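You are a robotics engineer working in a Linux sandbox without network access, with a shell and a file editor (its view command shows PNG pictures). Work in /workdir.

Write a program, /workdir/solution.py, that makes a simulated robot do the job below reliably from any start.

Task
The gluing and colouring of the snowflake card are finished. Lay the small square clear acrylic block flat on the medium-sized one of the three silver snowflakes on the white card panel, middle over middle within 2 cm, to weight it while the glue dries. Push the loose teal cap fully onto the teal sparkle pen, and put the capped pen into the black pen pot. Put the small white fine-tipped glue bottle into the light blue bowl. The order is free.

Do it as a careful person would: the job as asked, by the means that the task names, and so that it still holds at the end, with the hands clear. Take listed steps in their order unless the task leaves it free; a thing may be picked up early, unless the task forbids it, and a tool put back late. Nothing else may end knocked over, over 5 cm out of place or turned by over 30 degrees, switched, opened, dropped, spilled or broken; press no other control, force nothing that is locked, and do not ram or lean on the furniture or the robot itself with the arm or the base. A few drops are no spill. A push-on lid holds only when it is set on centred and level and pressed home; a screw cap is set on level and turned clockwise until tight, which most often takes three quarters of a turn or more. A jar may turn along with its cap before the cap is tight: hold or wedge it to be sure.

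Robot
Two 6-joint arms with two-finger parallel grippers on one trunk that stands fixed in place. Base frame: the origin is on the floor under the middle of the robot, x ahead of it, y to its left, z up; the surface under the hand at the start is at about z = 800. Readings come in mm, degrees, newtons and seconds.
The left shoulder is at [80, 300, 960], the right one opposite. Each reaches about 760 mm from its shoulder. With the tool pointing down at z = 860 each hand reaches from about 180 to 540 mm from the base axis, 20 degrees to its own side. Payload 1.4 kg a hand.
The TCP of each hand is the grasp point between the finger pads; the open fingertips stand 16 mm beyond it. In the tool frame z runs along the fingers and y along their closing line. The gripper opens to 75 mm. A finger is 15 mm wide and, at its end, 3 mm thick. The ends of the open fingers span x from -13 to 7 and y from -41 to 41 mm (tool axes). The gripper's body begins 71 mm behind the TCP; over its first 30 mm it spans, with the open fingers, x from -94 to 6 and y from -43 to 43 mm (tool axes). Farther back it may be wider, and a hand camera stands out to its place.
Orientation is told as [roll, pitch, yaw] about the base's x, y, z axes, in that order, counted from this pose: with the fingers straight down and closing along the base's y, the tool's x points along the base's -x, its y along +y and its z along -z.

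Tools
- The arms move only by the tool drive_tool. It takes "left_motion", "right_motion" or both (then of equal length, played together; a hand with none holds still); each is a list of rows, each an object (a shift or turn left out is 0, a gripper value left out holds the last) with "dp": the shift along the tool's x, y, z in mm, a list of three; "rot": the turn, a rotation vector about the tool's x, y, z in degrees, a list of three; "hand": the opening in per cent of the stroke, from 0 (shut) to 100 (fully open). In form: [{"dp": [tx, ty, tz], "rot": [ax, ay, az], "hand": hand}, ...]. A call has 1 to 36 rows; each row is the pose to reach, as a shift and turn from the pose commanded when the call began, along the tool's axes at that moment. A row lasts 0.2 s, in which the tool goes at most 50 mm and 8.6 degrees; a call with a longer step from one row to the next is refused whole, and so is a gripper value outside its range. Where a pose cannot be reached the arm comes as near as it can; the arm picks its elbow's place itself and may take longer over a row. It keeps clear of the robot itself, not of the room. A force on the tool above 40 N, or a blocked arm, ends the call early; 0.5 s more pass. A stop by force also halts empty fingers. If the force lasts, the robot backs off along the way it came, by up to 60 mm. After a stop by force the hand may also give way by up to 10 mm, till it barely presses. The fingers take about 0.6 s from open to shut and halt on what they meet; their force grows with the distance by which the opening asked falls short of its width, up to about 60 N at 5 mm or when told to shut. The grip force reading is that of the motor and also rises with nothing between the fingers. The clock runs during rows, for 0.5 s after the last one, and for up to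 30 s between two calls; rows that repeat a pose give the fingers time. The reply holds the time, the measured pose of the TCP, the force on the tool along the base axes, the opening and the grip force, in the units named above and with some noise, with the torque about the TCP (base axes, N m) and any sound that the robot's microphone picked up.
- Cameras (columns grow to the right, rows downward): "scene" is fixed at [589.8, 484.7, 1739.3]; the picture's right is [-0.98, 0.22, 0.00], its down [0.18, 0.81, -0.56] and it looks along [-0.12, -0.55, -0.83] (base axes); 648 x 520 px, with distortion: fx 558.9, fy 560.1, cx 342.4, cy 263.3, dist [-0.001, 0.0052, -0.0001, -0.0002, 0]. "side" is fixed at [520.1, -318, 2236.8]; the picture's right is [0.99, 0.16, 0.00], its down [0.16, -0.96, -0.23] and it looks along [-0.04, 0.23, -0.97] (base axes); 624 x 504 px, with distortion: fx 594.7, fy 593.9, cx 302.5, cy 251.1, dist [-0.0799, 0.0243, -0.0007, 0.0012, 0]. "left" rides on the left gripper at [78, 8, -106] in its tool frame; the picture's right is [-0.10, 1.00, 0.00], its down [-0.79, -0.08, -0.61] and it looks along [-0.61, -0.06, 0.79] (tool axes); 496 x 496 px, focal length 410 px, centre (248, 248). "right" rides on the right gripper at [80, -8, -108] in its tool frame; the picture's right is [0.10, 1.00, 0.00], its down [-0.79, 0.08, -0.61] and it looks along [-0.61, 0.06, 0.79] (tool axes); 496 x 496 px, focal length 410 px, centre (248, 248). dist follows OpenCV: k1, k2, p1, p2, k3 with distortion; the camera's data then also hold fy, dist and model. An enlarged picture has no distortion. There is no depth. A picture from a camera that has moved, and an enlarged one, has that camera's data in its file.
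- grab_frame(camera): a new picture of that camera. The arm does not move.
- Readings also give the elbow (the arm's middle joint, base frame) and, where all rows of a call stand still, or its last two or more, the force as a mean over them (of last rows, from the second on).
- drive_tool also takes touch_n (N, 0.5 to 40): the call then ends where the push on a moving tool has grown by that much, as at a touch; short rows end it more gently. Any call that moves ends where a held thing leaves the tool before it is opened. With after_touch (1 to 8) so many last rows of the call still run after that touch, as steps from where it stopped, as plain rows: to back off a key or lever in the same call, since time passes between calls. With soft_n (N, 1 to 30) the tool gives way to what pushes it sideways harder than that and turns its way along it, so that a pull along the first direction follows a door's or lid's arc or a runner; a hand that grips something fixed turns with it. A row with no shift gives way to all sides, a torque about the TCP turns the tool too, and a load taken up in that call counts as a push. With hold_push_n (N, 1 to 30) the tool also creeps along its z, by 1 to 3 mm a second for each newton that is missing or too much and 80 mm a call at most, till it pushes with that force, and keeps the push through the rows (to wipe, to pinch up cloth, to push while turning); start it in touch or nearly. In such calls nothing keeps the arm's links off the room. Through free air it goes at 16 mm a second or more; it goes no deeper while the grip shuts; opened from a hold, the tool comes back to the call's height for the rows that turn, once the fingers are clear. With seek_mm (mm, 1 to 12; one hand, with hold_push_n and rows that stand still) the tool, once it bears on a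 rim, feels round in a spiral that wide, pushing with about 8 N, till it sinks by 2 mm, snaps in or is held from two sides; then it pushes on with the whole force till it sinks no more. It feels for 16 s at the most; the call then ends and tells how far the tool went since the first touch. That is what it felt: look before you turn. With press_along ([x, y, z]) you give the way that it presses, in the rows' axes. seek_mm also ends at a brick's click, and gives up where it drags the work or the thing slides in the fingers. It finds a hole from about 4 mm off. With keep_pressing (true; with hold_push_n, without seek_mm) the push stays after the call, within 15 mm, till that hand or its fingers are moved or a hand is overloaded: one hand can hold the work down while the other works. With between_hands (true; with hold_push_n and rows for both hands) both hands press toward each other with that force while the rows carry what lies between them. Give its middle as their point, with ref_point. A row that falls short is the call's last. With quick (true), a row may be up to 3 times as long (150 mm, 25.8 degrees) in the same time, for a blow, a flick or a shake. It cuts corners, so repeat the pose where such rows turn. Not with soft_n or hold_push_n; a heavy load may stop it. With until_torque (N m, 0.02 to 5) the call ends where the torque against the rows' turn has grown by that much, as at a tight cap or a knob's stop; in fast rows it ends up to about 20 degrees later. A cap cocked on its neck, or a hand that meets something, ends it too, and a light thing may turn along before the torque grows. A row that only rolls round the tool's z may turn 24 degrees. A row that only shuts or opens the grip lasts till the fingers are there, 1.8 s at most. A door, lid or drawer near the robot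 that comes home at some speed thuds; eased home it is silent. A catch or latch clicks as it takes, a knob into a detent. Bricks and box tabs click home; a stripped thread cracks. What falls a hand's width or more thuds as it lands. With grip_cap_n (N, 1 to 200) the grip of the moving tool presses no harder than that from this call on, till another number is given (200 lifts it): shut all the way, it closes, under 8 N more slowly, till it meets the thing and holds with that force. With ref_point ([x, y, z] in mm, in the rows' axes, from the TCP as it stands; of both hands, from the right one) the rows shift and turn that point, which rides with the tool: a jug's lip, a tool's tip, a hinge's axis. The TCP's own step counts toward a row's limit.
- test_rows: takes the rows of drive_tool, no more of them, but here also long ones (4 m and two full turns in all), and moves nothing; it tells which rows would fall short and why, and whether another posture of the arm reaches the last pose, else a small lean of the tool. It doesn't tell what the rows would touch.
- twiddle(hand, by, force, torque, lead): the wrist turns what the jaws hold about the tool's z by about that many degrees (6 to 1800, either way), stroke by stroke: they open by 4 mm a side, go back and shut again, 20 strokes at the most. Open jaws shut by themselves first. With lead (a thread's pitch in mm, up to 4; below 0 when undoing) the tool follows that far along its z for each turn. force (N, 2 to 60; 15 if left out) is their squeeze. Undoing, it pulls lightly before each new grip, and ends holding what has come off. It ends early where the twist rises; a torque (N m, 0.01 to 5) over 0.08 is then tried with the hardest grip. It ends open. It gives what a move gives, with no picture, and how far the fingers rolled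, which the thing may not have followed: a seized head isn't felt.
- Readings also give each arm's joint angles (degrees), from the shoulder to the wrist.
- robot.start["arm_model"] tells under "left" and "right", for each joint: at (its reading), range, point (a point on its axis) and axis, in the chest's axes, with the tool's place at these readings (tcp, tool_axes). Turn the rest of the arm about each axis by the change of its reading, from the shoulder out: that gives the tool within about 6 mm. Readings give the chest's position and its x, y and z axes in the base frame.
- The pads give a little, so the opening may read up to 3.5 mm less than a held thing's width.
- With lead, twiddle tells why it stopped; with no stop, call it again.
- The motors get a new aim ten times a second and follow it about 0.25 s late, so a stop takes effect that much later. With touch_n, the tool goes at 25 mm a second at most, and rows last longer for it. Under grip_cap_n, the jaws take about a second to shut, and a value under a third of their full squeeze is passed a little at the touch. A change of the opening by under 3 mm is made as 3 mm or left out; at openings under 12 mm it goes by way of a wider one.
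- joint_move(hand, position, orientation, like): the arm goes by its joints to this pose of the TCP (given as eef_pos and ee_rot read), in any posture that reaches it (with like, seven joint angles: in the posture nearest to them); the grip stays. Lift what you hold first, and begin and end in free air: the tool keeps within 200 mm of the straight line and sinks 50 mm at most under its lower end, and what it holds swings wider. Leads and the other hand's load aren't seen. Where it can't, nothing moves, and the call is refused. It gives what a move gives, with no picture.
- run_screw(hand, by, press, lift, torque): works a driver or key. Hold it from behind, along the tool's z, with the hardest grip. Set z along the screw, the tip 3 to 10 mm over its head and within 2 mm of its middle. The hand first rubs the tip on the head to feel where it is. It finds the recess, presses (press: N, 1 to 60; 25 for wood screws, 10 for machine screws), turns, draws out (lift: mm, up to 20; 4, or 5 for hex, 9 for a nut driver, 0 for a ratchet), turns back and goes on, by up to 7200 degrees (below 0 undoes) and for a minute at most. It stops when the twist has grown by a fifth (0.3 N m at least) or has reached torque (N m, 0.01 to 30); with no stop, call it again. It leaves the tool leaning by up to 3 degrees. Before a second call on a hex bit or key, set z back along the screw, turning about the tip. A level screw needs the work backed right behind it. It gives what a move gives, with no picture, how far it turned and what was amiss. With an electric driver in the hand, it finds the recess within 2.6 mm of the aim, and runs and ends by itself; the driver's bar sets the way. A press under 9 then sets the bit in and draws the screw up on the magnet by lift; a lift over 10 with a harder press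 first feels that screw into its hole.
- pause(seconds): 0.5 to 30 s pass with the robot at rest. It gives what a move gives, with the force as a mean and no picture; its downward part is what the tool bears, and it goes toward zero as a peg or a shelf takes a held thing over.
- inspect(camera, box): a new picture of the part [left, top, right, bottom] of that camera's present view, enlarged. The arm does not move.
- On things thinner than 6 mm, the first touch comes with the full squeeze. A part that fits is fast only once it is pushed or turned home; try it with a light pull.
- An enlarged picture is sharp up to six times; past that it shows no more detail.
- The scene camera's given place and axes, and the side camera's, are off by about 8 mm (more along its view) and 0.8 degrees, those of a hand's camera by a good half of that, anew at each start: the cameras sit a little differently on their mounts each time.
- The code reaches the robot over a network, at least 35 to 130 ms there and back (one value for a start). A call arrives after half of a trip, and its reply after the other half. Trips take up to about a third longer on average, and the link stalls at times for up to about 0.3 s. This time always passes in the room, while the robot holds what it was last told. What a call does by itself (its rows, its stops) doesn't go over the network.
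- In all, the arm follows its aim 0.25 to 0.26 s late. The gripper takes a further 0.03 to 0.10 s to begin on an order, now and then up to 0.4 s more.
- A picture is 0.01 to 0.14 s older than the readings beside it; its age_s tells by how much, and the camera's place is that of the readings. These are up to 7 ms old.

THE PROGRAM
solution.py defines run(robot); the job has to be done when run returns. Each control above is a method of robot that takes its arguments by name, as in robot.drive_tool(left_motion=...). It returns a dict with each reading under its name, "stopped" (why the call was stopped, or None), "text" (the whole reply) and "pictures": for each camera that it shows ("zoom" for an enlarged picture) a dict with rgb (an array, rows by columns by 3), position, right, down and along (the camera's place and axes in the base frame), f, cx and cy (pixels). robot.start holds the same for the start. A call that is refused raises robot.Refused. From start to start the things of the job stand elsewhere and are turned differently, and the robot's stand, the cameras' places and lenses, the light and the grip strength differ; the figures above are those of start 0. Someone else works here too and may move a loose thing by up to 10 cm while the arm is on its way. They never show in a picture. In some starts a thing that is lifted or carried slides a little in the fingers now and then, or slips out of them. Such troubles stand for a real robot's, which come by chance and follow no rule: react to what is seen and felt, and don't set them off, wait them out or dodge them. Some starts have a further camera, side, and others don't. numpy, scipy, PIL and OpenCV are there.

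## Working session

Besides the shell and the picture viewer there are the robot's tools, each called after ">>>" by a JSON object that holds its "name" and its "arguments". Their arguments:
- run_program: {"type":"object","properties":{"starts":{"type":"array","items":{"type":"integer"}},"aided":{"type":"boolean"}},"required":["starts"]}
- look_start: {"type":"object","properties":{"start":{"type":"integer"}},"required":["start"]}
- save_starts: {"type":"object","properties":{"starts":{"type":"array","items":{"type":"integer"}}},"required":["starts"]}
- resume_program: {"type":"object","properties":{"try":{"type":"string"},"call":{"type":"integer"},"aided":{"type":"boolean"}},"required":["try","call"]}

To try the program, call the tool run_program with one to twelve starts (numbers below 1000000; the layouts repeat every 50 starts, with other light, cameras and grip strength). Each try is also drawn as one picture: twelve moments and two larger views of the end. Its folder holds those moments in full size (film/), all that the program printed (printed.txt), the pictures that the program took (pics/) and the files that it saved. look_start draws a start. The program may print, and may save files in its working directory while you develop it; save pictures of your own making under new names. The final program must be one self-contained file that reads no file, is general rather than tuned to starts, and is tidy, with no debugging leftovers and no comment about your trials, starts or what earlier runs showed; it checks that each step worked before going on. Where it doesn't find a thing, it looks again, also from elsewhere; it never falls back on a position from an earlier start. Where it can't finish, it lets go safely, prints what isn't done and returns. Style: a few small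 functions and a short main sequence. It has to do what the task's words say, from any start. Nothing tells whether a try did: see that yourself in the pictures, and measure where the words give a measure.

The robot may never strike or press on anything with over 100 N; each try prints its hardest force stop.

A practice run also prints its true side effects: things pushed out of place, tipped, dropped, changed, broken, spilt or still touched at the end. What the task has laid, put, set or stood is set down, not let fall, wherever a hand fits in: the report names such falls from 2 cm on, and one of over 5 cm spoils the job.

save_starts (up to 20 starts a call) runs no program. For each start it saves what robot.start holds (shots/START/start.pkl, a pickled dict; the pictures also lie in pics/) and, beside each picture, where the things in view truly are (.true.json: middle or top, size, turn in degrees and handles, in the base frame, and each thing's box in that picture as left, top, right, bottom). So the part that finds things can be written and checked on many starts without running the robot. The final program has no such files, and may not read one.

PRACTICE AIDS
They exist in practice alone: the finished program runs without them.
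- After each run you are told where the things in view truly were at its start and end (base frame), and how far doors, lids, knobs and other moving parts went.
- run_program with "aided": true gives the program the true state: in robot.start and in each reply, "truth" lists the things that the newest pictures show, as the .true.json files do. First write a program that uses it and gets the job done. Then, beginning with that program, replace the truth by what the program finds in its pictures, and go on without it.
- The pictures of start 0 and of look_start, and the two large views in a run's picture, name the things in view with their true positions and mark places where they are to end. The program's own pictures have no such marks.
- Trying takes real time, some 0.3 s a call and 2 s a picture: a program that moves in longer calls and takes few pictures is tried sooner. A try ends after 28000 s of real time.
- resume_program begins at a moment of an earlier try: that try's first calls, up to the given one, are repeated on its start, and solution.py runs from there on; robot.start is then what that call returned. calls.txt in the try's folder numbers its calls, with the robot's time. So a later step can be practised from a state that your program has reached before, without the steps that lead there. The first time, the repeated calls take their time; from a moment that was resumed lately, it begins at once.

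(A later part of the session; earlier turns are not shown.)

```bash
cd /workdir && cat src/25_things.py src/30_arm.py
```

```text
# ---------------------------------------------------------------- the things and how they look

def ramp(value, low, high):
    return np.clip((value - low) / (high - low), 0, 1)


def vivid(colour):
    return ramp(teal(colour), 0.12, 0.32)


def shade(colour):
    """How much darker than most of its surroundings a colour is."""
    light = colour.mean(axis=2)
    return np.percentile(light, 70) - light


def black(colour):
    return ramp(shade(colour), 0.15, 0.7) * (1 - vivid(colour))


def red(colour):
    return ramp(-teal(colour), 0.4, 0.8)


def white(colour):
    neutral = ramp(abs(colour[..., 0] - colour[..., 2] - 0.02), 0.26, 0.1) * ramp(teal(colour), 0.15, 0.05)
    return neutral * ramp(colour.mean(axis=2), -0.9, -0.6)


def pale_blue(colour):
    return ramp(abs(teal(colour) - 0.19), 0.18, 0.06)


def clear(colour):
    return ramp(teal(colour), 0.2, 0.1) * ramp(colour.mean(axis=2), -1.2, -0.9)


def any_colour(colour):
    return np.ones(colour.shape[:2])


def rod(*rings):
    """Points of a round body along x, from (x, radius) pairs."""
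    return np.array([x * X + np.roll(radius * level(a), 1) for x, radius in rings for a in range(0, 360, 15)])


def post(*rings):
    """The same, along z."""
    return np.roll(rod(*rings), -1, axis=1)


def slab(half, *heights):
    return np.array(list(product((-half, half), (-half, half), heights)), float)


@dataclass(eq=False)
class Shape:
    """Convex parts, each with a test of its colour, round an origin so high over the table."""
    name: str
    height: float
    parts: list
    turns: range  # the headings in which it looks different
    enough: float  # the score from which it counts as seen

    def points(self):
        return np.vstack([points for points, _ in self.parts])


PEN_BUTT, PEN_SHOULDER, PEN_TIP, CAP_HALF, PEN_WIDTH = -70.0, 36.5, 70.0, 20.0, 11.0
BARREL = [(rod((PEN_BUTT, 5.3), (-54, 5.5)), black), (rod((-54, 5.5), (20.5, 5.5)), vivid),
          (rod((20.5, 5.5), (35.5, 5.5)), black)]
NIB = [(rod((PEN_SHOULDER, 3.3), (54, 3.1), (PEN_TIP, 0.2)), vivid)]
SLEEVE = rod((-CAP_HALF, 4.5), (1.5 - CAP_HALF, 5.3), (CAP_HALF, 5.3))  # its mouth is toward +x
PEN = Shape("pen", 5.5, BARREL + NIB, range(0, 360, 5), 0.3)
CAPPED_PEN = Shape("capped pen", 5.5, BARREL + [((PEN_SHOULDER + CAP_HALF) * X - SLEEVE, vivid)], range(0, 360, 5), 0.3)
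CAP = Shape("cap", 5.3, [(SLEEVE, vivid)], range(0, 180, 12), 0.3)
STANDING_CAP = Shape("cap", CAP_HALF, [(SLEEVE @ turn(Y * 90).T, vivid)], range(1), 0.3)
BOTTLE = Shape("glue bottle", 12, [(rod((-27, 12), (20, 12), (27, 7)), white), (rod((27, 9), (41, 9)), white),
                                   (rod((41, 3.5), (60, 0.8)), any_colour)], range(0, 360, 10), 0.2)
BLOCK = Shape("block", 5, [(slab(23.6, -5, 5), clear), (slab(23.6, 5), clear)], range(0, 90, 6), 0.2)
BOWL = Shape("bowl", 41, [(post((-41, 24), (-30, 41), (-16, 51), (0, 55)), any_colour), (post((0, 55)), pale_blue)], range(1), 0.2)
POT = Shape("pen pot", 98, [(post((-98, 40), (0, 40)), black), (post((-98, 40), (-93, 40)), black),
                            (post((0, 40)), any_colour)], range(1), 0.1)
MARKER_TOP = Shape("marker", 135, [(post((-4, 9), (4, 9)), red)], range(1), 0.2)


@dataclass
class Sighting:
    shape: Shape
    pose: tuple
    score: float = 0.0

    def posts(self):
        """Upright cylinders (x, y, radius, top) that cover it."""
        if self.shape is POT:
            return np.array([[*self.pose[0][:2], 48, TABLE + 178]])
        points = self.shape.points()
        radius, top = points[:, 1].max(), self.pose[0][2] + points[:, 2].max()
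        if self.shape is BLOCK:
            middles, radius = slab(16, 0) * [1, 1, 0], 10
            middles = np.vstack([middles, middles * X, middles * Y])
        else:
            middles = np.linspace(points[:, 0].min() + radius, points[:, 0].max() - radius, 12)[:, None] * X
        return np.array([[x, y, radius, top] for x, y, _ in placed(self.pose, middles)])


def edge_field(image):
    """Each pixel's edge direction, as the cosine and sine of twice its angle, faded where it is weak."""
    dx, dy = (ndimage.gaussian_filter(image, (1.1, 1.1, 0), order=order) for order in ((0, 1, 0), (1, 0, 0)))
    field = np.dstack([(dx * dx - dy * dy).sum(axis=2), (2 * dx * dy).sum(axis=2)])
    return field / ((dx * dx + dy * dy).sum(axis=2, keepdims=True) + 0.035**2)


def silhouettes(shape, pose, eye, plane):
    """The parts' outlines, as cast from the eye on the plane through the pose, the farthest first."""
    outlines = []
    for points, test in shape.parts:
        rays = placed(pose, points) - eye
        cast = eye + rays * ((pose[0] - eye) @ plane[2] / (rays @ plane[2]))[:, None] - pose[0]
        outlines.append((np.linalg.norm(rays.mean(axis=0)), cast @ plane[:2].T, test))
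    return [outline[1:] for outline in sorted(outlines, key=lambda outline: -outline[0])]


def drawn(outlines, reach, step):
    """A picture of the outlines with one channel for each."""
    labels = np.zeros(2 * (2 * reach[::-1] + 1), np.uint8)
    for label, (points, _) in enumerate(outlines, 1):
        corners = np.rint(16 * (2 * (points / step + reach) + 0.5)).astype(np.int32)
        cv2.fillConvexPoly(labels, cv2.convexHull(corners), label, shift=4)
    return np.dstack([cv2.resize(np.float32(labels == label), None, fx=0.5, fy=0.5, interpolation=cv2.INTER_AREA)
                      for label in range(1, len(outlines) + 1)])


def match(view, shape, guess, half, step, turns, normal=Z, count=1):
    """The best fits of a shape's edges and colours, shifted from the guess within a plane and turned in it."""
    across = unit(np.cross(normal, guess[1][:, 0]))
    plane = np.array([np.cross(across, normal), across, normal])
    options = [turn(normal * angle) @ guess[1] for angle in turns]
    outlines = [silhouettes(shape, (guess[0], axes), view.pose[0], plane) for axes in options]
    reach = np.max([abs(points).max(axis=0) for parts in outlines for points, _ in parts], axis=0)
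    reach = (np.minimum(reach, 400) / step).astype(int) + 5
    places = patch(guess[0], half, step, *plane[:2])
    colour, seen = view.sample(patch(guess[0], (reach + np.array(places.shape[1::-1]) // 2) * step, step, *plane[:2]))
    edges = edge_field(colour) * seen[..., None]
    likeness = {test: np.float32(test(colour) * seen) for _, test in shape.parts}
    scores, drawn_edges = [], []
    for parts in outlines:
        drawing = drawn(parts, reach, step)
        lines = edge_field(0.3 * drawing)
        score = cv2.matchTemplate(edges, lines / np.linalg.norm(lines, axis=2).sum(), cv2.TM_CCORR)
        for test, image in likeness.items():
            area = drawing[..., [test is own for _, own in parts]].sum(axis=2)
            score *= cv2.matchTemplate(image, area / (area.sum() + 1e-3), cv2.TM_CCORR)
        scores.append(score)
        drawn_edges.append(lines)
    best, which, found = np.max(scores, axis=0), np.argmax(scores, axis=0), []
    for _ in range(count):
        at = peak(best)
        whole = evenness(edges[at[0]:, at[1]:], drawn_edges[which[at]])
        found.append(Sighting(shape, (places[at], options[which[at]]), best[at] * whole))
        best[np.linalg.norm(places - places[at], axis=2) < 30] = 0
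    return found


def evenness(edges, lines):
    """Near 1 if all four quarters of the drawn lines are seen alike, near 0 if one is missing."""
    weight = np.linalg.norm(lines, axis=2)
    agreement = (edges[:len(lines), :lines.shape[1]] * lines).sum(axis=2)
    (row, column), (rows, columns) = ndimage.center_of_mass(weight), np.indices(weight.shape)
    quarter = (2 * (rows > row) + (columns > column)).ravel()
    shares = np.bincount(quarter, agreement.ravel()) / (np.bincount(quarter, weight.ravel()) + 1e-3)
    return np.sqrt(np.clip(shares.min() / max(shares.mean(), 1e-3), 0.05, 1))


def on_table(shape, point, heading=0.0):
    return at_height(point, TABLE + shape.height), turn(Z * heading)


def search(view, shape, near, half, count=1):
    return match(view, shape, on_table(shape, near), half, 2.0, shape.turns, count=count)


def refine(view, sighting):
    turns = np.arange(-7, 8) if len(sighting.shape.turns) > 1 else [0]
    closer = match(view, sighting.shape, sighting.pose, 14, 1.0, turns)[0]
    final = match(view, closer.shape, closer.pose, 3, 0.5, np.multiply(turns, 0.25))[0]
    return Sighting(closer.shape, final.pose, closer.score)
# ---------------------------------------------------------------- the arms

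FULL_OPENING = 75.0
FINGERTIPS = np.array([[6.0, -39.0, 16.0], [6.0, 39.0, 16.0]])
TRUNK = np.array([[0, y, 135, 905] for y in range(-400, 401, 50)], float)
TABLE_TOP = np.array([[500, 0, 2000, TABLE + 5]])


@lru_cache
def hand_points(opening):
    """Points all over the hand and its camera, in tool axes."""
    points = []
    for z in range(16, -57, -12):
        for x in np.linspace(7, max(-94, -5 - 1.05 * (16 - z) - 1.3 * max(0, -27 - z)), 8):
            points += [(x, s * (opening / 2 + t), z) for s in (-1, 1) for t in (0, 3 + 0.3 * (16 - z))]
    points += product(np.linspace(-94, 6, 8), np.linspace(-45, 45, 7), (-71, -86, -101))
    points += [(-44, 0, z) + 33 * level(a) for z in range(-120, -201, -20) for a in range(0, 360, 30)]
    points += [(x, y, -120) for x in range(-10, 80, 10) for y in (-10, 10)]
    points += [(89 + x, y, z - 120) for x, z in ((17, 2), (-17, -2), (2, -17), (-2, 17)) for y in (-22, 0, 22)]
    return np.array(points, float)


def gap_to(balls, posts):
    """The least gap between balls (x, y, z, radius) and upright cylinders (x, y, radius, top)."""
    beside = cdist(balls[:, :2], posts[:, :2]) - posts[:, 2]
    return (np.maximum(beside, balls[:, 2:3] - posts[:, 3]) - balls[:, 3:]).min()


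def gap_between(balls, others):
    return (cdist(balls[:, :3], others[:, :3]) - balls[:, 3:] - others[:, 3]).min()


def eased(count):
    t = np.arange(1, count + 1) / count
    return t * t * (3 - 2 * t)


class Arm:
    """One arm, worked in true poses: its readings are corrected by what calibration found."""

    def __init__(self, robot, name, readings):
        self.robot, self.name, self.side, self.readings = robot, name, SIDES[name], readings
        self.mount = compose(inverse(self.read_pose()), camera_pose(robot.start["pictures"][name]))
        self.home = self.read_pose()
        self.errors = np.zeros(24)  # joint offsets, sag, and the offsets of tool, camera and shoulder
        self.grey = np.full(3, 170.0)
        self.held = None  # what it holds, with its pose in tool axes
        self.partner = None

    def read_pose(self):
        axes = Rotation.from_euler("xyz", self.readings[self.name + "_ee_rot"], degrees=True).as_matrix()
        return np.array(self.readings[self.name + "_eef_pos"], float), axes @ TOOL_DOWN

    def to_true(self, read):
        q = solve_joints(self.side, read)[0]
        levers = np.array([[1, 0.6, 0.25], [0, 1, 0.4], [0, 0, 1]]) @ np.sin(link_angles(q))
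        bent = q + self.errors[:6] + np.r_[0, self.errors[6:9] * levers, 0, 0]
        tool = nudge(read, difference(forward(self.side, q), forward(self.side, bent)))
        return shifted(nudge(tool, self.errors[9:15]), self.errors[21:])

    def to_read(self, true):
        return compose(true, compose(inverse(self.to_true(true)), true))

    def pose(self):
        return self.to_true(self.read_pose())

    def opening(self):
        return self.readings[self.name + "_grip_width"]

    def room(self, pose):
        return solve_joints(self.side, self.to_read(pose))[1]

    def corrected(self, picture):
        tool = self.to_true(compose(camera_pose(picture), inverse(self.mount)))
        return compose(tool, nudge(self.mount, self.errors[15:21]))

    def holding(self):
        """The pose of what it holds."""
        return compose(self.pose(), self.held.pose)

    def carrying(self, pose):
        """The hand's pose that puts what it holds at this pose."""
        return compose(pose, inverse(self.held.pose))

    def balls(self, pose, opening=None):
        """Balls that cover the forearm, the hand and what it holds."""
        points = hand_points(round(self.opening() if opening is None else opening))
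        if self.held:
            points = np.vstack([points, placed(self.held.pose, self.held.shape.points()[::3])])
        elbow, wrist, joint = arm_points(self.side, solve_joints(self.side, pose)[0])
        outward = np.cross(joint - wrist, np.cross(Z, joint - [60, 300 * self.side, 0]))
        links = np.vstack([np.linspace(elbow, wrist, 8), joint, joint - 65 * unit(outward)])
        return np.vstack([np.c_[placed(pose, points), np.zeros(len(points))], np.c_[links, np.full(len(links), 42)]])

    def clearance(self, pose, posts, opening=None):
        return gap_to(self.balls(pose, opening), np.vstack([TRUNK, posts]))

    def drive(self, steps, **options):
        """Run rows, given as steps from the present aim. A stop of the call is Trouble."""
        rows = [{"dp": list(step[:3]), "rot": list(step[3:])} for step in steps]
        self.call(rows, **options)
        if self.readings["stopped"]:
            raise Trouble(f"{self.name} hand: {self.readings['stopped']}")

    def call(self, rows, **options):
        self.readings.update(self.robot.drive_tool(**{self.name + "_motion": rows}, **options))

    def grip(self, opening, force=200):
        self.call([{"hand": min(100.0, 100 * opening / FULL_OPENING)}], grip_cap_n=force)

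    def step(self, goal, speed=60):
        """One straight move from where the hand is read to be, which also takes out its lag."""
        step = difference(self.read_pose(), self.to_read(goal))
        rows = max(np.linalg.norm(step[:3]) / (0.2 * speed), np.linalg.norm(step[3:]) / 4)
        self.drive([step * t for t in eased(min(int(rows) + 1, 36))])

    def settle(self, goal, within=1.2, tries=5):
        for _ in range(tries):
            miss = difference(self.pose(), goal)
            if np.linalg.norm(miss[:3]) < within and np.linalg.norm(miss[3:]) < 0.5 * within:
                break
            self.step(goal)

    def slide(self, goal, stops=(0.3, 0.7, 1.0), speed=60):
        """Go along a straight line, coming back onto it at each stop."""
        start = self.pose()
        for t in stops:
            self.step(nudge(start, difference(start, goal) * t), speed)

    def joint_path(self, poses):
        joints = [solve_joints(self.side, self.to_read(pose))[0] for pose in poses]
        return np.vstack([np.linspace(a, b, int(abs(b - a).max() / 2.5) + 2) for a, b in zip(joints, joints[1:])])

    def route(self, goal, posts):
        """A joint path to the goal that keeps off the posts, the table and the other arm, rising only as needed."""
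        start, routes = self.pose(), []
        other = self.partner.balls(self.partner.pose())
        groups = [TRUNK, TABLE_TOP, *posts[:, None]]

        def gaps(pose):
            balls = self.balls(pose)
            return np.array([gap_between(balls, other), *(gap_to(balls, group) for group in groups)])

        wanted = np.minimum(25, np.minimum(gaps(start), gaps(goal)) - 3)
        for first, last in sorted(product((0, 50, 110, 180, 260), repeat=2), key=sum):
            path = self.joint_path([start, self.raised(start, first), self.raised(goal, last), goal])
            least = np.min([gaps(self.to_true(forward(self.side, q))) for q in path], axis=0)
            if (least >= wanted).all():
                return path
            routes.append((least[least < wanted].min(), path))
        gap, path = max(routes, key=lambda route: route[0])
        if gap < 5:
            raise Trouble(f"the {self.name} hand finds no free way")
        return path

    def raised(self, pose, height):
        """The pose so much higher, its fingers swung forward as far as the arm needs for that."""
        hinge = level(bearing(pose[0] - [60, 300 * self.side, 0]) - 90)
        options = [(pose[0] + Z * height, turn(hinge * swing) @ pose[1]) for swing in range(0, 50, 10)]
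        return next((option for option in options if height and self.room(option) > 3), pose)

    def travel(self, goal, posts, speed=160):
        poses = [forward(self.side, q) for q in self.route(goal, posts)]
        legs = [difference(a, b) for a, b in zip(poses, poses[1:])]
        clock = np.cumsum([0] + [max(np.linalg.norm(leg[:3]) / min(0.2 * speed, 30), np.linalg.norm(leg[3:]) / 5, 1e-3)
                                 for leg in legs])
        places = np.interp(eased(int(clock[-1]) + 2) * clock[-1], clock, np.arange(len(clock)))
        rows = [nudge(poses[int(t)], legs[min(int(t), len(legs) - 1)] * (t % 1)) for t in places]
        base = self.read_pose()
        for first in range(0, len(rows), 36):
            self.drive([difference(base, row) for row in rows[first:first + 36]])
            base = rows[first:first + 36][-1]
        self.settle(goal, within=4, tries=2)

    def park(self, posts):
        self.travel((np.array([290.0, 340 * self.side, 1090]), attitude(0, 55)), posts)

    def view(self, picture):
        return View(picture, self.corrected(picture), self.grey)


class FixedCamera:
    """A camera in the room, with the correction to its given pose."""

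    def __init__(self, robot, name):
        self.robot, self.name = robot, name
        self.error, self.grey = np.zeros(6), np.full(3, 170.0)

    def view(self, picture):
        return View(picture, nudge(camera_pose(picture), self.error), self.grey)


def look(camera, points=None):
    """A new view from an arm's or a fixed camera, enlarged to show the points if any are given."""
    robot, name = camera.robot, camera.name
    if points is None:
        return camera.view(robot.grab_frame(camera=name)["pictures"][name])
    whole = camera.view(robot.start["pictures"][name])
    if isinstance(camera, Arm):
        whole.pose = compose(camera.pose(), nudge(camera.mount, camera.errors[15:21]))
    size = np.array(whole.picture["rgb"].shape[1::-1])
    pixels = whole.project(np.reshape(points, (-1, 3))).clip(0, size)
    half = size * np.clip((np.ptp(pixels, axis=0) / size).max(), 1 / 6, 1) / 2
    middle = np.clip((pixels.min(axis=0) + pixels.max(axis=0)) / 2, half, size - half)
    box = [int(round(v)) for v in (*(middle - half), *(middle + half))]
    return camera.view(robot.inspect(camera=name, box=box)["pictures"]["zoom"])
```

```bash
cd /workdir && cat src/40_calib.py src/50_bench.py src/60_handling.py dev/devlog.py dev/m_a.py dev/build.sh
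```

```text
# ---------------------------------------------------------------- calibration

ERROR_SPREAD = np.r_[0.3, 0.4, 0.5, 2.5, 2, 2.5, [0.3] * 3, [1.2] * 3, 0.3, 0.3, 0.8, 4, 4, 7, [0.3] * 3, [30] * 3]
VIEW_SPREAD = np.r_[np.full(3, 1.0), np.full(3, 0.15)]


def viewpoints(arm, target, posts):
    """Free poses, each as unlike the earlier ones as can be, whose camera looks down on the target."""
    ahead, options = bearing(target - [60, 300 * arm.side, 0]), []
    for swing, pitch, roll, aside, distance in product(range(-60, 61, 20), (45, 55, 65, 75, 85), range(-90, 91, 30),
                                                       (-0.3, 0, 0.3), (220, 280, 340, 400)):
        axes = attitude(ahead + swing, pitch, roll)
        sight = axes @ arm.mount[1] @ unit(np.array([aside, -0.36, 1]))
        pose = target - distance * sight - axes @ arm.mount[0], axes
        if sight[2] < -0.45 and pose[0][2] > TABLE + 85:
            q, room = solve_joints(arm.side, pose)
            if room > 6:
                options.append((pose, q))
    joints = np.array([q for _, q in options]) * [2, 1, 1, 1, 1.5, 0.7]
    novelty = 1000 - np.linalg.norm(joints - joints.mean(axis=0), axis=1)
    while novelty.max() > 0:
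        best = np.argmax(novelty)
        if arm.clearance(options[best][0], posts) > 40:
            yield options[best][0]
            novelty = np.minimum(novelty, np.linalg.norm(joints - joints[best], axis=1))
        novelty[best] = 0


def survey_mat(arm, flake, posts):
    """Pictures of the mat from varied postures, each with the camera's pose over the mat."""
    pictures, sightings = [], []
    for pose in islice(viewpoints(arm, flake, posts), 14):
        arm.travel(pose, posts)
        view = look(arm)
        pictures.append(view.picture)
        over_mat = pose_over_mat(view, flake)
        if over_mat is not None:
            sightings.append((view.picture, over_mat))
            arm.grey = mat_colour(view, flake)
        if len(sightings) == 6:
            break
    arm.park(posts)
    if len(sightings) < 3:
        raise Trouble(f"the {arm.name} camera does not make out the mat")
    return sightings, fingertip_pixels(pictures)


def calibrate(arms, surveys, flake):
    """Fit each arm's errors so that its camera poses agree with the mat. Gives the mat's pose."""

    def misfit(x):
        mat, parts = (at_height(x, CARD), turn(Z * x[2])), [x[2:3] / 1.0]
        for arm, (sightings, tips), errors in zip(arms, surveys, x[3:].reshape(len(arms), -1)):
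            arm.errors = errors
            own_view = View(sightings[0][0], nudge(arm.mount, errors[15:21]), arm.grey)
            parts += [errors / ERROR_SPREAD, (arm.to_true(arm.home)[0] - arm.home[0]) / 2]
            parts += [(own_view.project(FINGERTIPS) - tips).ravel()]
            parts += [difference(arm.corrected(picture), compose(mat, over_mat)) / VIEW_SPREAD
                      for picture, over_mat in sightings]
        return np.concatenate(parts)

    x = least_squares(misfit, np.r_[flake[:2], np.zeros(1 + len(arms) * len(ERROR_SPREAD))]).x
    x = least_squares(misfit, x, loss="soft_l1", f_scale=2).x
    misfit(x)
    return at_height(x, CARD), turn(Z * x[2])


def calibrate_fixed(camera, mat):
    view = look(camera, patch(mat[0], 200, 200))
    over_mat = pose_over_mat(view, mat[0])
    if over_mat is not None:
        camera.error = difference(camera_pose(view.picture), compose(mat, over_mat))
    camera.grey = mat_colour(view, mat[0])


# ---------------------------------------------------------------- finding things

class Bench:
    """The robot at its table, and where it has last seen each thing."""

    def __init__(self, robot):
        readings = dict(robot.start)
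        self.left, self.right = self.arms = [Arm(robot, name, readings) for name in SIDES]
        self.left.partner, self.right.partner = self.right, self.left
        self.cameras = [FixedCamera(robot, name) for name in ("scene", "side") if name in robot.start["pictures"]]
        self.seen = {}
        self.flake = None

    def posts(self, *without):
        return np.vstack([np.zeros((0, 4)), *(s.posts() for name, s in self.seen.items() if name not in without)])

    def park(self):
        for arm in self.arms:
            if not arm.held:
                arm.park(self.posts())

    def overviews(self):
        """Views of the table with their cameras: first from the room, then from each free hand, held high."""
        for camera in self.cameras:
            yield camera, look(camera)
        for arm in self.arms:
            for (reach, pitch), swing in product(((330, 82), (440, 62)), (20, -15, -45)):
                pose = [60, 300 * arm.side, 1045] + reach * level(swing * arm.side), attitude(swing * arm.side, pitch)
                if not arm.held and arm.room(pose) > 3 and arm.clearance(pose, self.posts()) > 20:
                    arm.travel(pose, self.posts())
                    yield arm, look(arm)
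            if not arm.held:
                arm.park(self.posts())

    def taken(self, sighting):
        """Whether another thing is known to lie at that place."""
        others = self.posts(sighting.shape.name, POT.name)
        return len(others) and gap_to(np.r_[sighting.pose[0][:2], TABLE, 0][None], others) < 2

    def sightings(self, *shapes):
        """Places where the thing may be, the likeliest of each view first, each checked in an enlarged picture."""
        far = self.flake[0] + 80
        for camera, view in self.overviews():
            guesses = [refine(view, guess) for shape in shapes
                       for guess in search(view, shape, [(250 + far) / 2, 0], ((far - 250) / 2, 490), 5)]
            guesses = [guess for guess in guesses if guess.score > 0.4 * guess.shape.enough and not self.taken(guess)]
            guesses.sort(key=lambda guess: -guess.score)
            guesses = [guess for guess in guesses[:3] if guess.score > 0.6 * guesses[0].score]
            checked = [inspect(camera, guess) for guess in guesses]
            yield from sorted(filter(None, checked), key=lambda sighting: -sighting.score)

    def find(self, *shapes):
        """Look for a thing, first where it was, and note its place."""
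        last = self.seen.get(shapes[0].name)
        found = last and last.shape in shapes and inspect(self.cameras[0], last)
        found = found or next(self.sightings(*shapes), None)
        if not found:
            self.seen.pop(shapes[0].name, None)
            raise Trouble(f"the {shapes[0].name} is not to be seen")
        self.seen[found.shape.name] = found
        return found


def inspect(camera, guess):
    """The thing as an enlarged picture of the guessed place shows it, or None."""
    view = look(camera, placed(guess.pose, guess.shape.points()) + 25 * slab(1, 0)[:, None])
    found = refine(view, search(view, guess.shape, guess.pose[0], 16)[0])
    return found if found.score > found.shape.enough else None


def get_ready(bench):
    """Clear the view, find the card, calibrate arms and cameras on the mat and see where the things are."""
    for arm in bench.arms:
        arm.step(shifted(arm.pose(), Z * (TABLE + 190 - arm.pose()[0][2])), speed=120)
    bench.park()
    for camera, view in bench.overviews():
        flake, score = find_flake(view, [620, 0], (330, 400))
        if score > 0.055:
            bench.flake = flake
            break
    else:
        raise Trouble("the snowflake card is not to be seen")
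    for camera in bench.cameras:
        calibrate_fixed(camera, (flake, np.eye(3)))
    roughly = bench.find(POT).posts() + [0, 0, 20, 0]
    mat = calibrate(bench.arms, [survey_mat(arm, flake, roughly) for arm in bench.arms], flake)
    bench.flake = mat[0]
    for camera in bench.cameras:
        calibrate_fixed(camera, mat)
    for shapes in ([POT], [BOWL], [PEN], [BOTTLE], [BLOCK], [STANDING_CAP, CAP]):
        with suppress(Trouble):
            bench.find(*shapes)


# ---------------------------------------------------------------- picking up and setting down

@dataclass
class Grasp:
    """A way to take a thing, told in the thing's own frame."""
    arm: Arm
    heading: float
    pitch: float
    along: float  # from the thing's origin to the fingertips, along the hand's heading
    merit: float = 0.0
    height: float = 1.5  # of the hand's lowest point over the table

    def pose(self, sighting):
        heading = bearing(sighting.pose[1][:, 0]) + self.heading
        axes = attitude(heading, self.pitch)
        point = sighting.pose[0] + self.along * level(heading) - 10 * axes[:, 2]
        return at_height(point, TABLE + self.height - (hand_points(0) @ axes[2]).min()), axes

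    def hover(self, sighting):
        """The pose from which the hand's camera has a good look at it."""
        return nudge(self.pose(sighting), np.array([-30 * (self.pitch < 52), 0, -80, 0, 0, 0]))


def best_grasp(bench, sighting, grasps, opening):
    posts, rated = bench.posts(sighting.shape.name), []
    for grasp in grasps:
        arm, pose, hover = grasp.arm, grasp.pose(sighting), grasp.hover(sighting)
        room = min(arm.room(p) for p in (pose, hover, shifted(pose, 40 * Z)))
        if room > 3:
            gap = min(arm.clearance(pose, posts, opening), arm.clearance(shifted(pose, 40 * Z), posts, opening),
                      arm.clearance(hover, posts, FULL_OPENING))
            rated.append((grasp.merit + min(room, 12) + min(gap, 30) + 3 * min(gap, 8), gap, grasp))
    if not rated or max(rated, key=lambda option: option[0])[1] < -8:
        raise Trouble(f"no hand can get at the {sighting.shape.name}")
    return max(rated, key=lambda option: option[0])[2]


def check_hold(arm, width):
    if not width - 4.5 < arm.opening() < width + 4:
        raise Trouble(f"the {arm.name} hand does not hold the {arm.held.shape.name}")


def pick_up(bench, shapes, grasps_for, width, force):
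    """Find a thing, look at it again from close by, grip it and lift it. Gives the arm that has it."""
    opening = min(width + 24, FULL_OPENING)
    sighting = bench.find(*shapes)
    name = sighting.shape.name
    for _ in range(3):
        grasp = best_grasp(bench, sighting, grasps_for(sighting), opening)
        arm = grasp.arm
        if not arm.partner.held:
            arm.partner.park(bench.posts())
        arm.grip(FULL_OPENING)
        arm.travel(grasp.hover(sighting), bench.posts())
        view, before = look(arm), sighting
        sighting = refine(view, match(view, before.shape, before.pose, 24, 1.5, range(-15, 16, 5)[:len(before.shape.turns)])[0])
        if sighting.score < sighting.shape.enough:
            arm.park(bench.posts())
            del bench.seen[name]
            sighting = bench.find(*shapes)
        elif np.linalg.norm(sighting.pose[0] - before.pose[0]) < 12:
            break
        bench.seen[name] = sighting
    else:
        raise Trouble(f"the {name} does not stay where it was seen")
    pose = grasp.pose(sighting)
    arm.grip(opening)
    arm.slide(shifted(pose, 35 * Z), (0.5, 1))
    arm.slide(pose, (0.4, 0.8, 1), speed=40)
    arm.settle(pose, within=1.5, tries=2)
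    arm.grip(0, force)
    arm.held = Sighting(sighting.shape, between_fingers(compose(inverse(arm.pose()), sighting.pose)))
    del bench.seen[name]
    check_hold(arm, width)
    arm.slide(shifted(pose, 40 * Z), (0.4, 1), speed=50)
    check_hold(arm, width)
    return arm


def between_fingers(pose):
    """A pose in tool axes as the closing fingers leave it: centred, and square to them."""
    nearest = pose[1][:, np.argmax(abs(pose[1][1, :2]))]
    return pose[0] * [1, 0, 1], turn_onto(nearest, Y * np.sign(nearest[1])) @ pose[1]


def let_go(arm, back, extra=12):
    """Open just enough and draw the fingers away by that shift."""
    arm.grip(arm.opening() + extra)
    arm.held = None
    arm.slide(shifted(arm.pose(), back), (0.3, 1))


# ---------------------------------------------------------------- the glue and the block

BOTTLE_WIDTH, BLOCK_WIDTH = 24.0, 48.0


def put_glue_in_bowl(bench):
    def grasps(sighting):
        return [Grasp(arm, heading, pitch, 0, 20 * (arm is bench.right) - abs(pitch - 65) / 4 - heading / 30, 3)
                for arm, heading, pitch in product(bench.arms, (0, 180), range(45, 91, 5))]

    bench.find(BOWL)
    arm = pick_up(bench, [BOTTLE], grasps, BOTTLE_WIDTH, 12)
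    bowl = bench.find(BOWL)
    options = [arm.carrying((at_height(bowl.pose[0], TABLE + 25) - 9 * level(heading), turn(Z * heading) @ turn(Y * -10)))
               for heading in range(0, 360, 10)]
    posts = bench.posts(BOWL.name)
    pose = max(options, key=lambda p: min(arm.room(p), arm.room(shifted(p, 55 * Z)), arm.clearance(p, posts), 40))
    if arm.room(pose) < 0:
        raise Trouble("the bowl is out of reach")
    arm.travel(shifted(pose, 55 * Z), bench.posts())
    check_hold(arm, BOTTLE_WIDTH)
    arm.slide(pose, (0.5, 0.85, 1), speed=40)
    let_go(arm, 60 * Z)
    bench.park()


def block_on_flake(bench, arm, held):
    """The hand's pose that sets the block, so held, down on the snowflake, and what that pose is worth."""
    ahead, options = bearing(bench.flake - [60, 300 * arm.side, 0]), []
    points = np.vstack([hand_points(48), placed(held, BLOCK.points())])
    pitch = np.degrees(np.arcsin(held[1][2, 2] * -1))
    for short, tilt, swing in product((0, 3, 6, 9, 12), range(0, 9, 2), (0, -15, 15, -30, 30)):
        if pitch - tilt < 37.5:
            continue
        axes = attitude(ahead + swing, pitch - tilt)
        pose = at_height(bench.flake - short * level(ahead) - axes @ held[0], CARD + 1 - (points @ axes[2]).min()), axes
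        room = solve_joints(arm.side, arm.to_read(pose))[1]
        if room > 3:
            gap = arm.clearance(pose, bench.posts(BLOCK.name), FULL_OPENING)
            options.append((min(gap, 25) + min(room, 10) / 2 - 2 * short - tilt - abs(swing) / 10, pose))
            if gap > 25 and room > 10:
                break
    return max(options, key=lambda option: option[0], default=(-999, None))


def lay_block_on_flake(bench):
    def grasps(sighting):
        options = []
        for arm, pitch, along in product(bench.arms, (42, 46, 52, 60), (-15, -8, 0)):
            held = compose(inverse(Grasp(arm, 0, pitch, along).pose(sighting)), sighting.pose)
            merit = block_on_flake(bench, arm, held)[0] + along / 3 + pitch / 5
            options += [Grasp(arm, heading, pitch, along, merit) for heading in range(0, 360, 90) if merit > -500]
        return options

    arm = pick_up(bench, [BLOCK], grasps, BLOCK_WIDTH, 30)
    pose = block_on_flake(bench, arm, arm.held.pose)[1]
    if pose is None:
        raise Trouble("the snowflake is out of reach")
    back = 35 * Z - 20 * level(bearing(pose[1][:, 2]))
    arm.travel(shifted(pose, back), bench.posts())
    check_hold(arm, BLOCK_WIDTH)
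    arm.slide(shifted(pose, 8 * Z), (0.6, 1), speed=40)
    arm.slide(pose, (0.6, 1), speed=30)
    let_go(arm, back, extra=16)
    bench.park()



import pickle, time, traceback
np.set_printoptions(precision=1,suppress=True,linewidth=200)
_F=open('log.txt','w')
def LOG(*a): print(*a,file=_F,flush=True)
TRUTH={}
def note_truth(r):
    for t in r.get('truth') or []:
        if t['name'] not in ('pen','pencil'): TRUTH[t['name']]=t
def dumpview(v): return (v.picture,v.pose,v.grey)
def trace(bench):
    G=globals()
    def brief(v):
        if isinstance(v,Sighting): return f'{v.shape.name}@{v.pose[0]}/{bearing(v.pose[1][:,0]):.0f}:{v.score:.2f}'
        if isinstance(v,Grasp): return f'{v.arm.name} h{v.heading} p{v.pitch} a{v.along}'
        if isinstance(v,(Arm,FixedCamera)): return v.name
        return ''
    def wrap(n):
        f=G[n]
        def g(*a,**k):
            t=time.process_time();r=f(*a,**k)
            LOG(f"{bench.left.readings['time']:.0f}s",n,*[b for b in map(brief,a) if b],'->',brief(r),f'cpu{time.process_time()-t:.1f}');return r
        G[n]=g
    for n in ('inspect','best_grasp','pick_up'): wrap(n)
    gr=Arm.grip
    def grip(s,o,f=200):
        gr(s,o,f)
        if o==0: LOG('  grip',s.name,s.opening(),s.readings[s.name+'_gripper_force'],s.pose()[0],s.readings[s.name+'_force'])
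    Arm.grip=grip
    cl=Arm.call
    def call(s,rows,**o):
        cl(s,rows,**o);t=s.readings['text']
        extra=[l for l in t.split('\n') if not l.startswith(('time','left_','right_','chest','truth')) and 'joints allow' not in l]
        if any(extra): LOG('  TEXT',s.name,' '.join(extra)[:300])
    Arm.call=call
def report(bench,robot):
    note_truth(robot.grab_frame(camera='scene'))
    M={'pen':'teal sparkle pen','cap':'teal pen cap','pen pot':'pen pot','glue bottle':'fine-tip glue bottle','block':'small acrylic block','bowl':'blue sorting bowl'}
    for n,s in bench.seen.items():
        if M.get(n) in TRUTH: LOG(' ',n,round(s.score,2),(s.pose[0]-TRUTH[M[n]]['centre'])[:2],round(bearing(s.pose[1][:,0])))
def run(robot):
    note_truth(robot.start)
    bench=Bench(robot);trace(bench)
    get_ready(bench);LOG('flake',bench.flake-TRUTH['medium silver snowflake']['centre']);report(bench,robot)
    for step in (put_glue_in_bowl,lay_block_on_flake):
        try: step(bench)
        except Trouble as e: LOG('TROUBLE',e)
#!/bin/bash
# build.sh [extra]: concatenates the parts (plus a dev main) into solution.py
cd /workdir; cat src/[0-9]*.py > dev/sol.py; cp dev/sol.py solution.py
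[ -n "$1" ] && cat dev/devlog.py dev/$1 >> solution.py
python3 -m py_compile solution.py
```

View /workdir/start0/pics/000_scene.png

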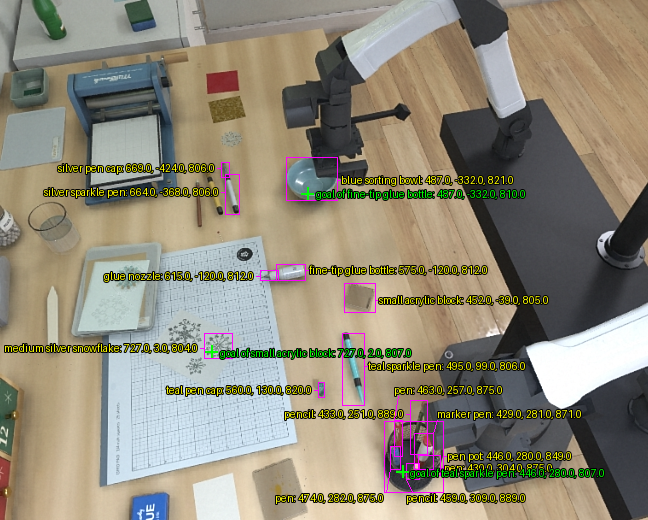

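```bash
cd /workdir && cat runs/011_start0/log.txt; ls runs/011_start0 runs/011_start0/pics | head -80; cat dev/feas.py dev/rp.py dev/mont.py dev/overlay.py dev/summ.py dev/t_wide.py
```

```text
  TEXT left left joints allow a turn about the tool's z of: [120.0, -120.0]
  TEXT right right joints allow a turn about the tool's z of: [120.0, -120.0]
  TEXT left left joints allow a turn about the tool's z of: [110.0, -140.0]
  TEXT left left joints allow a turn about the tool's z of: [110.0, -140.0]
  TEXT right right joints allow a turn about the tool's z of: [140.0, -110.0]
  TEXT right right joints allow a turn about the tool's z of: [140.0, -110.0]
10s inspect scene pen pot@[249.5 192.  898. ]/0:0.08 ->  cpu0.1
10s inspect side pen pot@[434.  268.5 898. ]/0:0.62 -> pen pot@[434.5 268.  898. ]/0:0.59 cpu0.1
  TEXT left left joints allow a turn about the tool's z of: [120.0, -120.0]
  TEXT left left joints allow a turn about the tool's z of: [120.0, -120.0]
  TEXT left left joints allow a turn about the tool's z of: [60.0, 0.0]
  TEXT left left joints allow a turn about the tool's z of: [60.0, 0.0]
  TEXT left left joints allow a turn about the tool's z of: [90.0, -150.0]
  TEXT left left joints allow a turn about the tool's z of: [90.0, -150.0]
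  TEXT left left joints allow a turn about the tool's z of: [0.0, -10.0]
  TEXT left left joints allow a turn about the tool's z of: [20.0, -210.0]
  TEXT left left joints allow a turn about the tool's z of: [20.0, -210.0]
  TEXT left left joints allow a turn about the tool's z of: [20.0, -50.0]
  TEXT left left joints allow a turn about the tool's z of: [10.0, -50.0]
  TEXT left left joints allow a turn about the tool's z of: [110.0, -140.0]
  TEXT right right joints allow a turn about the tool's z of: [120.0, -120.0]
  TEXT right right joints allow a turn about the tool's z of: [120.0, -120.0]
  TEXT right right joints allow a turn about the tool's z of: [210.0, -20.0]
  TEXT right right joints allow a turn about the tool's z of: [210.0, -20.0]
  TEXT right right joints allow a turn about the tool's z of: [10.0, -10.0]
  TEXT right right joints allow a turn about the tool's z of: [10.0, -10.0]
  TEXT right right joints allow a turn about the tool's z of: [20.0, -10.0]
  TEXT right right joints allow a turn about the tool's z of: [10.0, -10.0]
  TEXT right right joints allow a turn about the tool's z of: [10.0, -10.0]
  TEXT right right joints allow a turn about the tool's z of: [150.0, -90.0]
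  TEXT right right joints allow a turn about the tool's z of: [150.0, -90.0]
  TEXT right right joints allow a turn about the tool's z of: [20.0, -210.0]
  TEXT right right joints allow a turn about the tool's z of: [140.0, -110.0]
98s inspect scene pen pot@[434.5 268.  898. ]/0:0.59 -> pen pot@[449.5 279.5 898. ]/0:0.66 cpu0.1
98s inspect scene bowl@[ 490.7 -329.5  841. ]/0:0.68 -> bowl@[ 490.7 -330.   841. ]/0:0.79 cpu0.1
98s inspect scene pen@[498.2  99.  805.5]/90:0.50 -> pen@[498.2  99.  805.5]/90:0.69 cpu0.4
98s inspect scene glue bottle@[ 574.7 -119.5  812. ]/0:0.49 -> glue bottle@[ 574.7 -120.   812. ]/0:0.60 cpu0.3
98s inspect scene block@[457.7 -38.3 805. ]/62:0.44 -> block@[456.3 -39.2 805. ]/60:0.62 cpu0.1
98s inspect scene block@[322.1 308.4 805. ]/60:0.30 -> block@[321.9 309.1 805. ]/62:0.27 cpu0.1
98s inspect scene cap@[ 802.4 -501.8  805.3]/91:0.24 ->  cpu0.1
98s inspect scene cap@[ 802.6 -466.8  805.3]/88:0.20 ->  cpu0.1
98s inspect scene cap@[ 798.2 -479.   820. ]/0:0.18 ->  cpu0.0
98s inspect side cap@[562.7 129.5 820. ]/0:0.13 -> cap@[562.7 130.  820. ]/0:0.33 cpu0.0
flake [ 3.3 -0.5  0. ]
  pen pot 0.66 [ 3.5 -0.5] 0
  bowl 0.79 [3.7 2. ] 0
  pen 0.69 [3.2 0. ] 90
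  glue bottle 0.6 [-0.3  0. ] 0
  block 0.62 [ 4.3 -0.2] 60
  cap 0.33 [2.7 0. ] 0
98s inspect scene bowl@[ 490.7 -330.   841. ]/0:0.79 -> bowl@[ 490.7 -330.   841. ]/0:0.77 cpu0.1
98s inspect scene glue bottle@[ 574.7 -120.   812. ]/0:0.60 -> glue bottle@[ 574.7 -120.   812. ]/-0:0.60 cpu0.3
98s best_grasp glue bottle@[ 574.7 -120.   812. ]/-0:0.60 -> right h0 p65 a0 cpu0.1
  TEXT left left joints allow a turn about the tool's z of: [110.0, -140.0]
  TEXT right right joints allow a turn about the tool's z of: [140.0, -110.0]
  TEXT right right joints allow a turn about the tool's z of: [100.0, -140.0]
  TEXT right right joints allow a turn about the tool's z of: [100.0, -140.0]
  TEXT right right joints allow a turn about the tool's z of: [100.0, -140.0]
  TEXT right right joints allow a turn about the tool's z of: [100.0, -140.0]
  TEXT right right joints allow a turn about the tool's z of: [100.0, -140.0]
  TEXT right right joints allow a turn about the tool's z of: [100.0, -140.0]
  TEXT right right joints allow a turn about the tool's z of: [100.0, -140.0]
  TEXT right right joints allow a turn about the tool's z of: [100.0, -140.0]
  TEXT right right joints allow a turn about the tool's z of: [100.0, -140.0]
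  grip right 23.7 12.2 [ 567.1 -121.6  817.6] [-6.6, -1.7, 0.0]
  TEXT right right joints allow a turn about the tool's z of: [100.0, -140.0]
  TEXT right right joints allow a turn about the tool's z of: [100.0, -140.0]
130s pick_up -> right cpu0.7
130s inspect scene bowl@[ 490.7 -330.   841. ]/0:0.77 ->  cpu0.1
  TEXT left left joints allow a turn about the tool's z of: [120.0, -120.0]
  TEXT left left joints allow a turn about the tool's z of: [120.0, -120.0]
  TEXT left left joints allow a turn about the tool's z of: [120.0, -120.0]
  TEXT left left joints allow a turn about the tool's z of: [120.0, -120.0]
  TEXT left left joints allow a turn about the tool's z of: [120.0, -120.0]
  TEXT left left joints allow a turn about the tool's z of: [120.0, -120.0]
142s inspect left bowl@[ 485.7 -331.5  841. ]/0:0.15 ->  cpu0.1
  TEXT left left joints allow a turn about the tool's z of: [120.0, -120.0]
  TEXT left left joints allow a turn about the tool's z of: [120.0, -120.0]
  TEXT left left joints allow a turn about the tool's z of: [120.0, -120.0]
  TEXT left left joints allow a turn about the tool's z of: [120.0, -120.0]
  TEXT left left joints allow a turn about the tool's z of: [120.0, -120.0]
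155s inspect left bowl@[ 488.7 -332.5  841. ]/0:0.43 -> bowl@[ 488.7 -333.5  841. ]/0:0.56 cpu0.1
  TEXT right right joints allow a turn about the tool's z of: [130.0, -110.0]
  TEXT right right joints allow a turn about the tool's z of: [130.0, -110.0]
  TEXT right right joints allow a turn about the tool's z of: [130.0, -110.0]
  TEXT right right joints allow a turn about the tool's z of: [130.0, -110.0]
  TEXT right right joints allow a turn about the tool's z of: [130.0, -110.0]
  TEXT right right joints allow a turn about the tool's z of: [130.0, -110.0]
  TEXT right right joints allow a turn about the tool's z of: [130.0, -110.0]
  TEXT left left joints allow a turn about the tool's z of: [110.0, -140.0]
  TEXT right right joints allow a turn about the tool's z of: [140.0, -110.0]
172s inspect scene block@[456.3 -39.2 805. ]/60:0.62 -> block@[456.3 -39.2 805. ]/61:0.62 cpu0.1
172s best_grasp block@[456.3 -39.2 805. ]/61:0.62 -> left h270 p42 a-15 cpu0.0
  TEXT right right joints allow a turn about the tool's z of: [140.0, -110.0]
  TEXT left left joints allow a turn about the tool's z of: [110.0, -140.0]
  TEXT left left joints allow a turn about the tool's z of: [130.0, -100.0]
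  TEXT left left joints allow a turn about the tool's z of: [130.0, -100.0]
  TEXT left left joints allow a turn about the tool's z of: [130.0, -100.0]
  TEXT left left joints allow a turn about the tool's z of: [130.0, -100.0]
  TEXT left left joints allow a turn about the tool's z of: [130.0, -100.0]
  TEXT left left joints allow a turn about the tool's z of: [130.0, -100.0]
  TEXT left left joints allow a turn about the tool's z of: [130.0, -100.0]
  TEXT left left joints allow a turn about the tool's z of: [130.0, -100.0]
  TEXT left left joints allow a turn about the tool's z of: [130.0, -100.0]
  TEXT left left joints allow a turn about the tool's z of: [130.0, -100.0]
  TEXT left left joints allow a turn about the tool's z of: [130.0, -100.0]
  grip left 47.0 29.3 [438.2 -31.7 817.3] [-1.0, 1.8, 2.3]
  TEXT left left joints allow a turn about the tool's z of: [130.0, -100.0]
  TEXT left left joints allow a turn about the tool's z of: [130.0, -100.0]
194s pick_up -> left cpu1.4
  TEXT left left joints allow a turn about the tool's z of: [120.0, -110.0]
  TEXT left left joints allow a turn about the tool's z of: [120.0, -120.0]
  TEXT left left joints allow a turn about the tool's z of: [120.0, -120.0]
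  TEXT left left joints allow a turn about the tool's z of: [120.0, -120.0]
  TEXT left left joints allow a turn about the tool's z of: [120.0, -110.0]
  TEXT left left joints allow a turn about the tool's z of: [120.0, -110.0]
  TEXT left left joints allow a turn about the tool's z of: [120.0, -110.0]
  TEXT left left joints allow a turn about the tool's z of: [120.0, -110.0]
  TEXT left left joints allow a turn about the tool's z of: [120.0, -110.0]
  TEXT left left joints allow a turn about the tool's z of: [110.0, -140.0]
  TEXT right right joints allow a turn about the tool's z of: [140.0, -110.0]
runs/011_start0:
calls.txt
film
film.png
log.txt
pics
printed.txt
solution.py

runs/011_start0/pics:
000_left.json
000_left.png
000_right.json
000_right.png
000_scene.json
000_scene.png
000_side.json
000_side.png
008_scene.json
008_scene.png
009_zoom.json
009_zoom.png
010_zoom.json
010_zoom.png
011_scene.json
011_scene.png
012_zoom.json
012_zoom.png
013_side.json
013_side.png
014_zoom.json
014_zoom.png
018_left.json
018_left.png
022_left.json
022_left.png
026_left.json
026_left.png
029_left.json
029_left.png
032_left.json
032_left.png
036_left.json
036_left.png
041_right.json
041_right.png
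045_right.json
045_right.png
048_right.json
048_right.png
053_right.json
053_right.png
057_right.json
057_right.png
060_right.json
060_right.png
062_zoom.json
062_zoom.png
064_zoom.json
064_zoom.png
065_zoom.json
065_zoom.png
066_scene.json
066_scene.png
067_zoom.json
067_zoom.png
068_scene.json
068_scene.png
069_zoom.json
069_zoom.png
070_scene.json
070_scene.png
071_zoom.json
071_zoom.png
072_scene.json
072_scene.png
073_zoom.json
073_zoom.png
074_zoom.json
074_zoom.png
import sys; sys.path.insert(0,'/workdir/dev')
from sol import *
from rp import *
from summ import truth
np.set_printoptions(precision=0,suppress=True,linewidth=220)
rb=fake('x_start17');L,R=[Arm(rb,n,dict(rb.start)) for n in SIDES]
def lay(s):
    T=truth(s);pen=np.array(T['medium silver snowflake']['centre'])+[-232,96,2.];pot=np.array(T['pen pot']['centre'])
    return T,pen,pot,np.array([[pot[0],pot[1],48,978]])
if __name__=='__main__':
  for s in range(40):
    T,pen,pot,posts=lay(s);out=[]
    for a,h in ((L,-90),(L,90),(R,90)):
        best=(-99,)
        for pitch in range(50,111,10):
            for along in (-10,10,25):
                P=(pen+Y*along+Z*8,attitude(h,pitch));H=shifted(P,-60*P[1][:,2])
                sc=min(a.clearance(P,posts,35),a.clearance(H,posts,35)) if min(a.room(P),a.room(H))>3 else -99
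                best=max(best,(round(sc),pitch,along))
        out.append(best)
    cap=pen+[65,31,28];cb=[]
    for pitch in (80,70,60,50):
        b=(-99,)
        for h in range(-110,91,10):
            P=(cap,attitude(h,pitch));H=shifted(P,-60*P[1][:,2])
            if min(L.room(P),L.room(H))>3: b=max(b,(round(min(L.clearance(P,posts,35),L.clearance(H,posts,35))),h))
        cb.append(b)
    print(s,pen[:2],pot[:2]-pen[:2],out,'cap',cb)
import json,numpy as np
from PIL import Image
def pic(path):
    d=json.load(open(path+'.json'));d['rgb']=np.array(Image.open(path+'.png').convert('RGB'));return d
import glob,pickle
class Fake:
    def __init__(s,start): s.start=start
def fake(run):
    n=int(run.split('start')[-1])
    d=pickle.load(open(f'/workdir/shots/{n}/start.pkl','rb'))
    return Fake(d)
import pickle,sys,numpy as np,cv2
def load(s): return pickle.load(open(f'/workdir/shots/{s}/start.pkl','rb'))
def grid(ims,cols,w=None):
    H=max(i.shape[0] for i in ims);W=max(i.shape[1] for i in ims)
    rows=(len(ims)+cols-1)//cols
    G=np.zeros((H*rows,W*cols,3),np.uint8)
    for k,i in enumerate(ims):
        if i.ndim==2: i=np.dstack([i]*3)
        G[k//cols*H:k//cols*H+i.shape[0],k%cols*W:k%cols*W+i.shape[1]]=i
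    if w: G=cv2.resize(G,(w,int(G.shape[0]*w/G.shape[1])),interpolation=cv2.INTER_AREA)
    return G
def save(p,im): cv2.imwrite(p,np.ascontiguousarray(im[...,::-1]) if im.ndim==3 else im)
from sol import *
def overlay(v,sights,size=300,pad=1.5,cols=((255,0,0),(0,160,0),(0,0,255))):
    px=v.project(sights[0].shape.points()@sights[0].pose[1].T+sights[0].pose[0]);c=(px.min(0)+px.max(0))/2;h=np.ptp(px,axis=0).max()*pad/2
    k=size/2/h;M=np.array([[k,0,size/2-k*(c[0]-.5)-.5],[0,k,size/2-k*(c[1]-.5)-.5]])
    im=cv2.warpAffine(v.picture['rgb'],M,(size,size),flags=cv2.INTER_CUBIC)
    for s,col in zip(sights,cols):
        for pts,_ in s.shape.parts:
            p=(v.project(pts@s.pose[1].T+s.pose[0])-c)*k+size/2-.5
            for q in cv2.convexHull(p.astype(np.float32))[:,0] if len(pts)<=8 else []: cv2.circle(im,tuple(int(round(a)) for a in q),2,col,-1)
            if len(pts)>8: cv2.polylines(im,[cv2.convexHull(np.rint(p*16).astype(np.int32))],True,col,1,cv2.LINE_AA,4)
    return im
import json,pickle,glob,sys,os
def truth(s):
    T={}
    for f in sorted(glob.glob(f'/workdir/shots/{s}/pics/*.true.json')):
        for t in json.load(open(f))['things']:
            if t['name'] in('pen','pencil','marker pen'): T.setdefault('inpot',{})[tuple(t['centre'])]=t
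            else: T[t['name']]=t
    return T
if __name__=='__main__':
  names=set()
  for s in range(0,20):
    T=truth(s); d=pickle.load(open(f'/workdir/shots/{s}/start.pkl','rb'))
    names|=set(T)
    o=f'{s} {"S" if "side" in d["pictures"] else "-"} '
    for n,k in [('small acrylic block','blk'),('medium silver snowflake','fl'),('teal sparkle pen','pen'),('teal pen cap','cap'),('pen pot','pot'),('fine-tip glue bottle','glue'),('blue sorting bowl','bowl')]:
        t=T.get(n)
        o+=f" {k}:"+(f"{t['centre'][0]:.0f},{t['centre'][1]:.0f},{t['centre'][2]:.0f}/{t['yaw']:.0f}/{t['tilt']:.0f}" if t else 'None')
    print(o, len(T.get('inpot',[])))
  print(names)
from t_det import *
from mont import load
from summ import truth
from multiprocessing import Pool
cv2.setNumThreads(1)
import json
cam=sys.argv[1]
def one(s):
    p=load(s)['pictures'][cam];T=truth(s);v=View(p,camera_pose(p),np.full(3,170.))
    fl=np.array(T['medium silver snowflake']['centre'],float);f,_=find_flake(v,fl,60);v.pose=shifted(v.pose,fl-f);v.grey=mat_colour(v,fl)
    T.setdefault('teal pen cap',{'centre':fl+[-167,127,16]});out={};VIS={t['name'] for t in json.load(open(f'/workdir/shots/{s}/pics/000_{cam}.true.json'))['things']}
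    for n,sh in SH.items():
        if n not in VIS: continue
        t=time.time();C=[refine(v,c) for c in search(v,sh,[(250+fl[0]+60)/2,0],((fl[0]+60-250)/2,480),6)]
        d=[np.linalg.norm((c.pose[0]-T[n]['centre'])[:2]) for c in C]
        ok=[c.score for c,e in zip(C,d) if e<25];bad=max((c for c,e in zip(C,d) if e>=25),key=lambda c:c.score,default=Sighting(sh,(fl,0),0))
        out[n]=(max(ok+[0]),bad.score,(bad.pose[0]-fl)[:2].round(),time.time()-t)
    return out
R=Pool(2).map(one,range(40))
for n in SH:
    r=[(s,*o[n]) for s,o in enumerate(R) if n in o]
    print(n,'true',np.percentile([a[1] for a in r],[10,25,50]).round(2)*100,'false',np.percentile([a[2] for a in r],[50,90,100]).round(2)*100,'time',round(np.mean([a[4] for a in r]),1))
    print('   ',' '.join(f'{a[0]}:{a[1]:.2f}/{a[2]:.2f}@{a[3].astype(int)}' for a in r if a[1]<1.2*a[2]))
```

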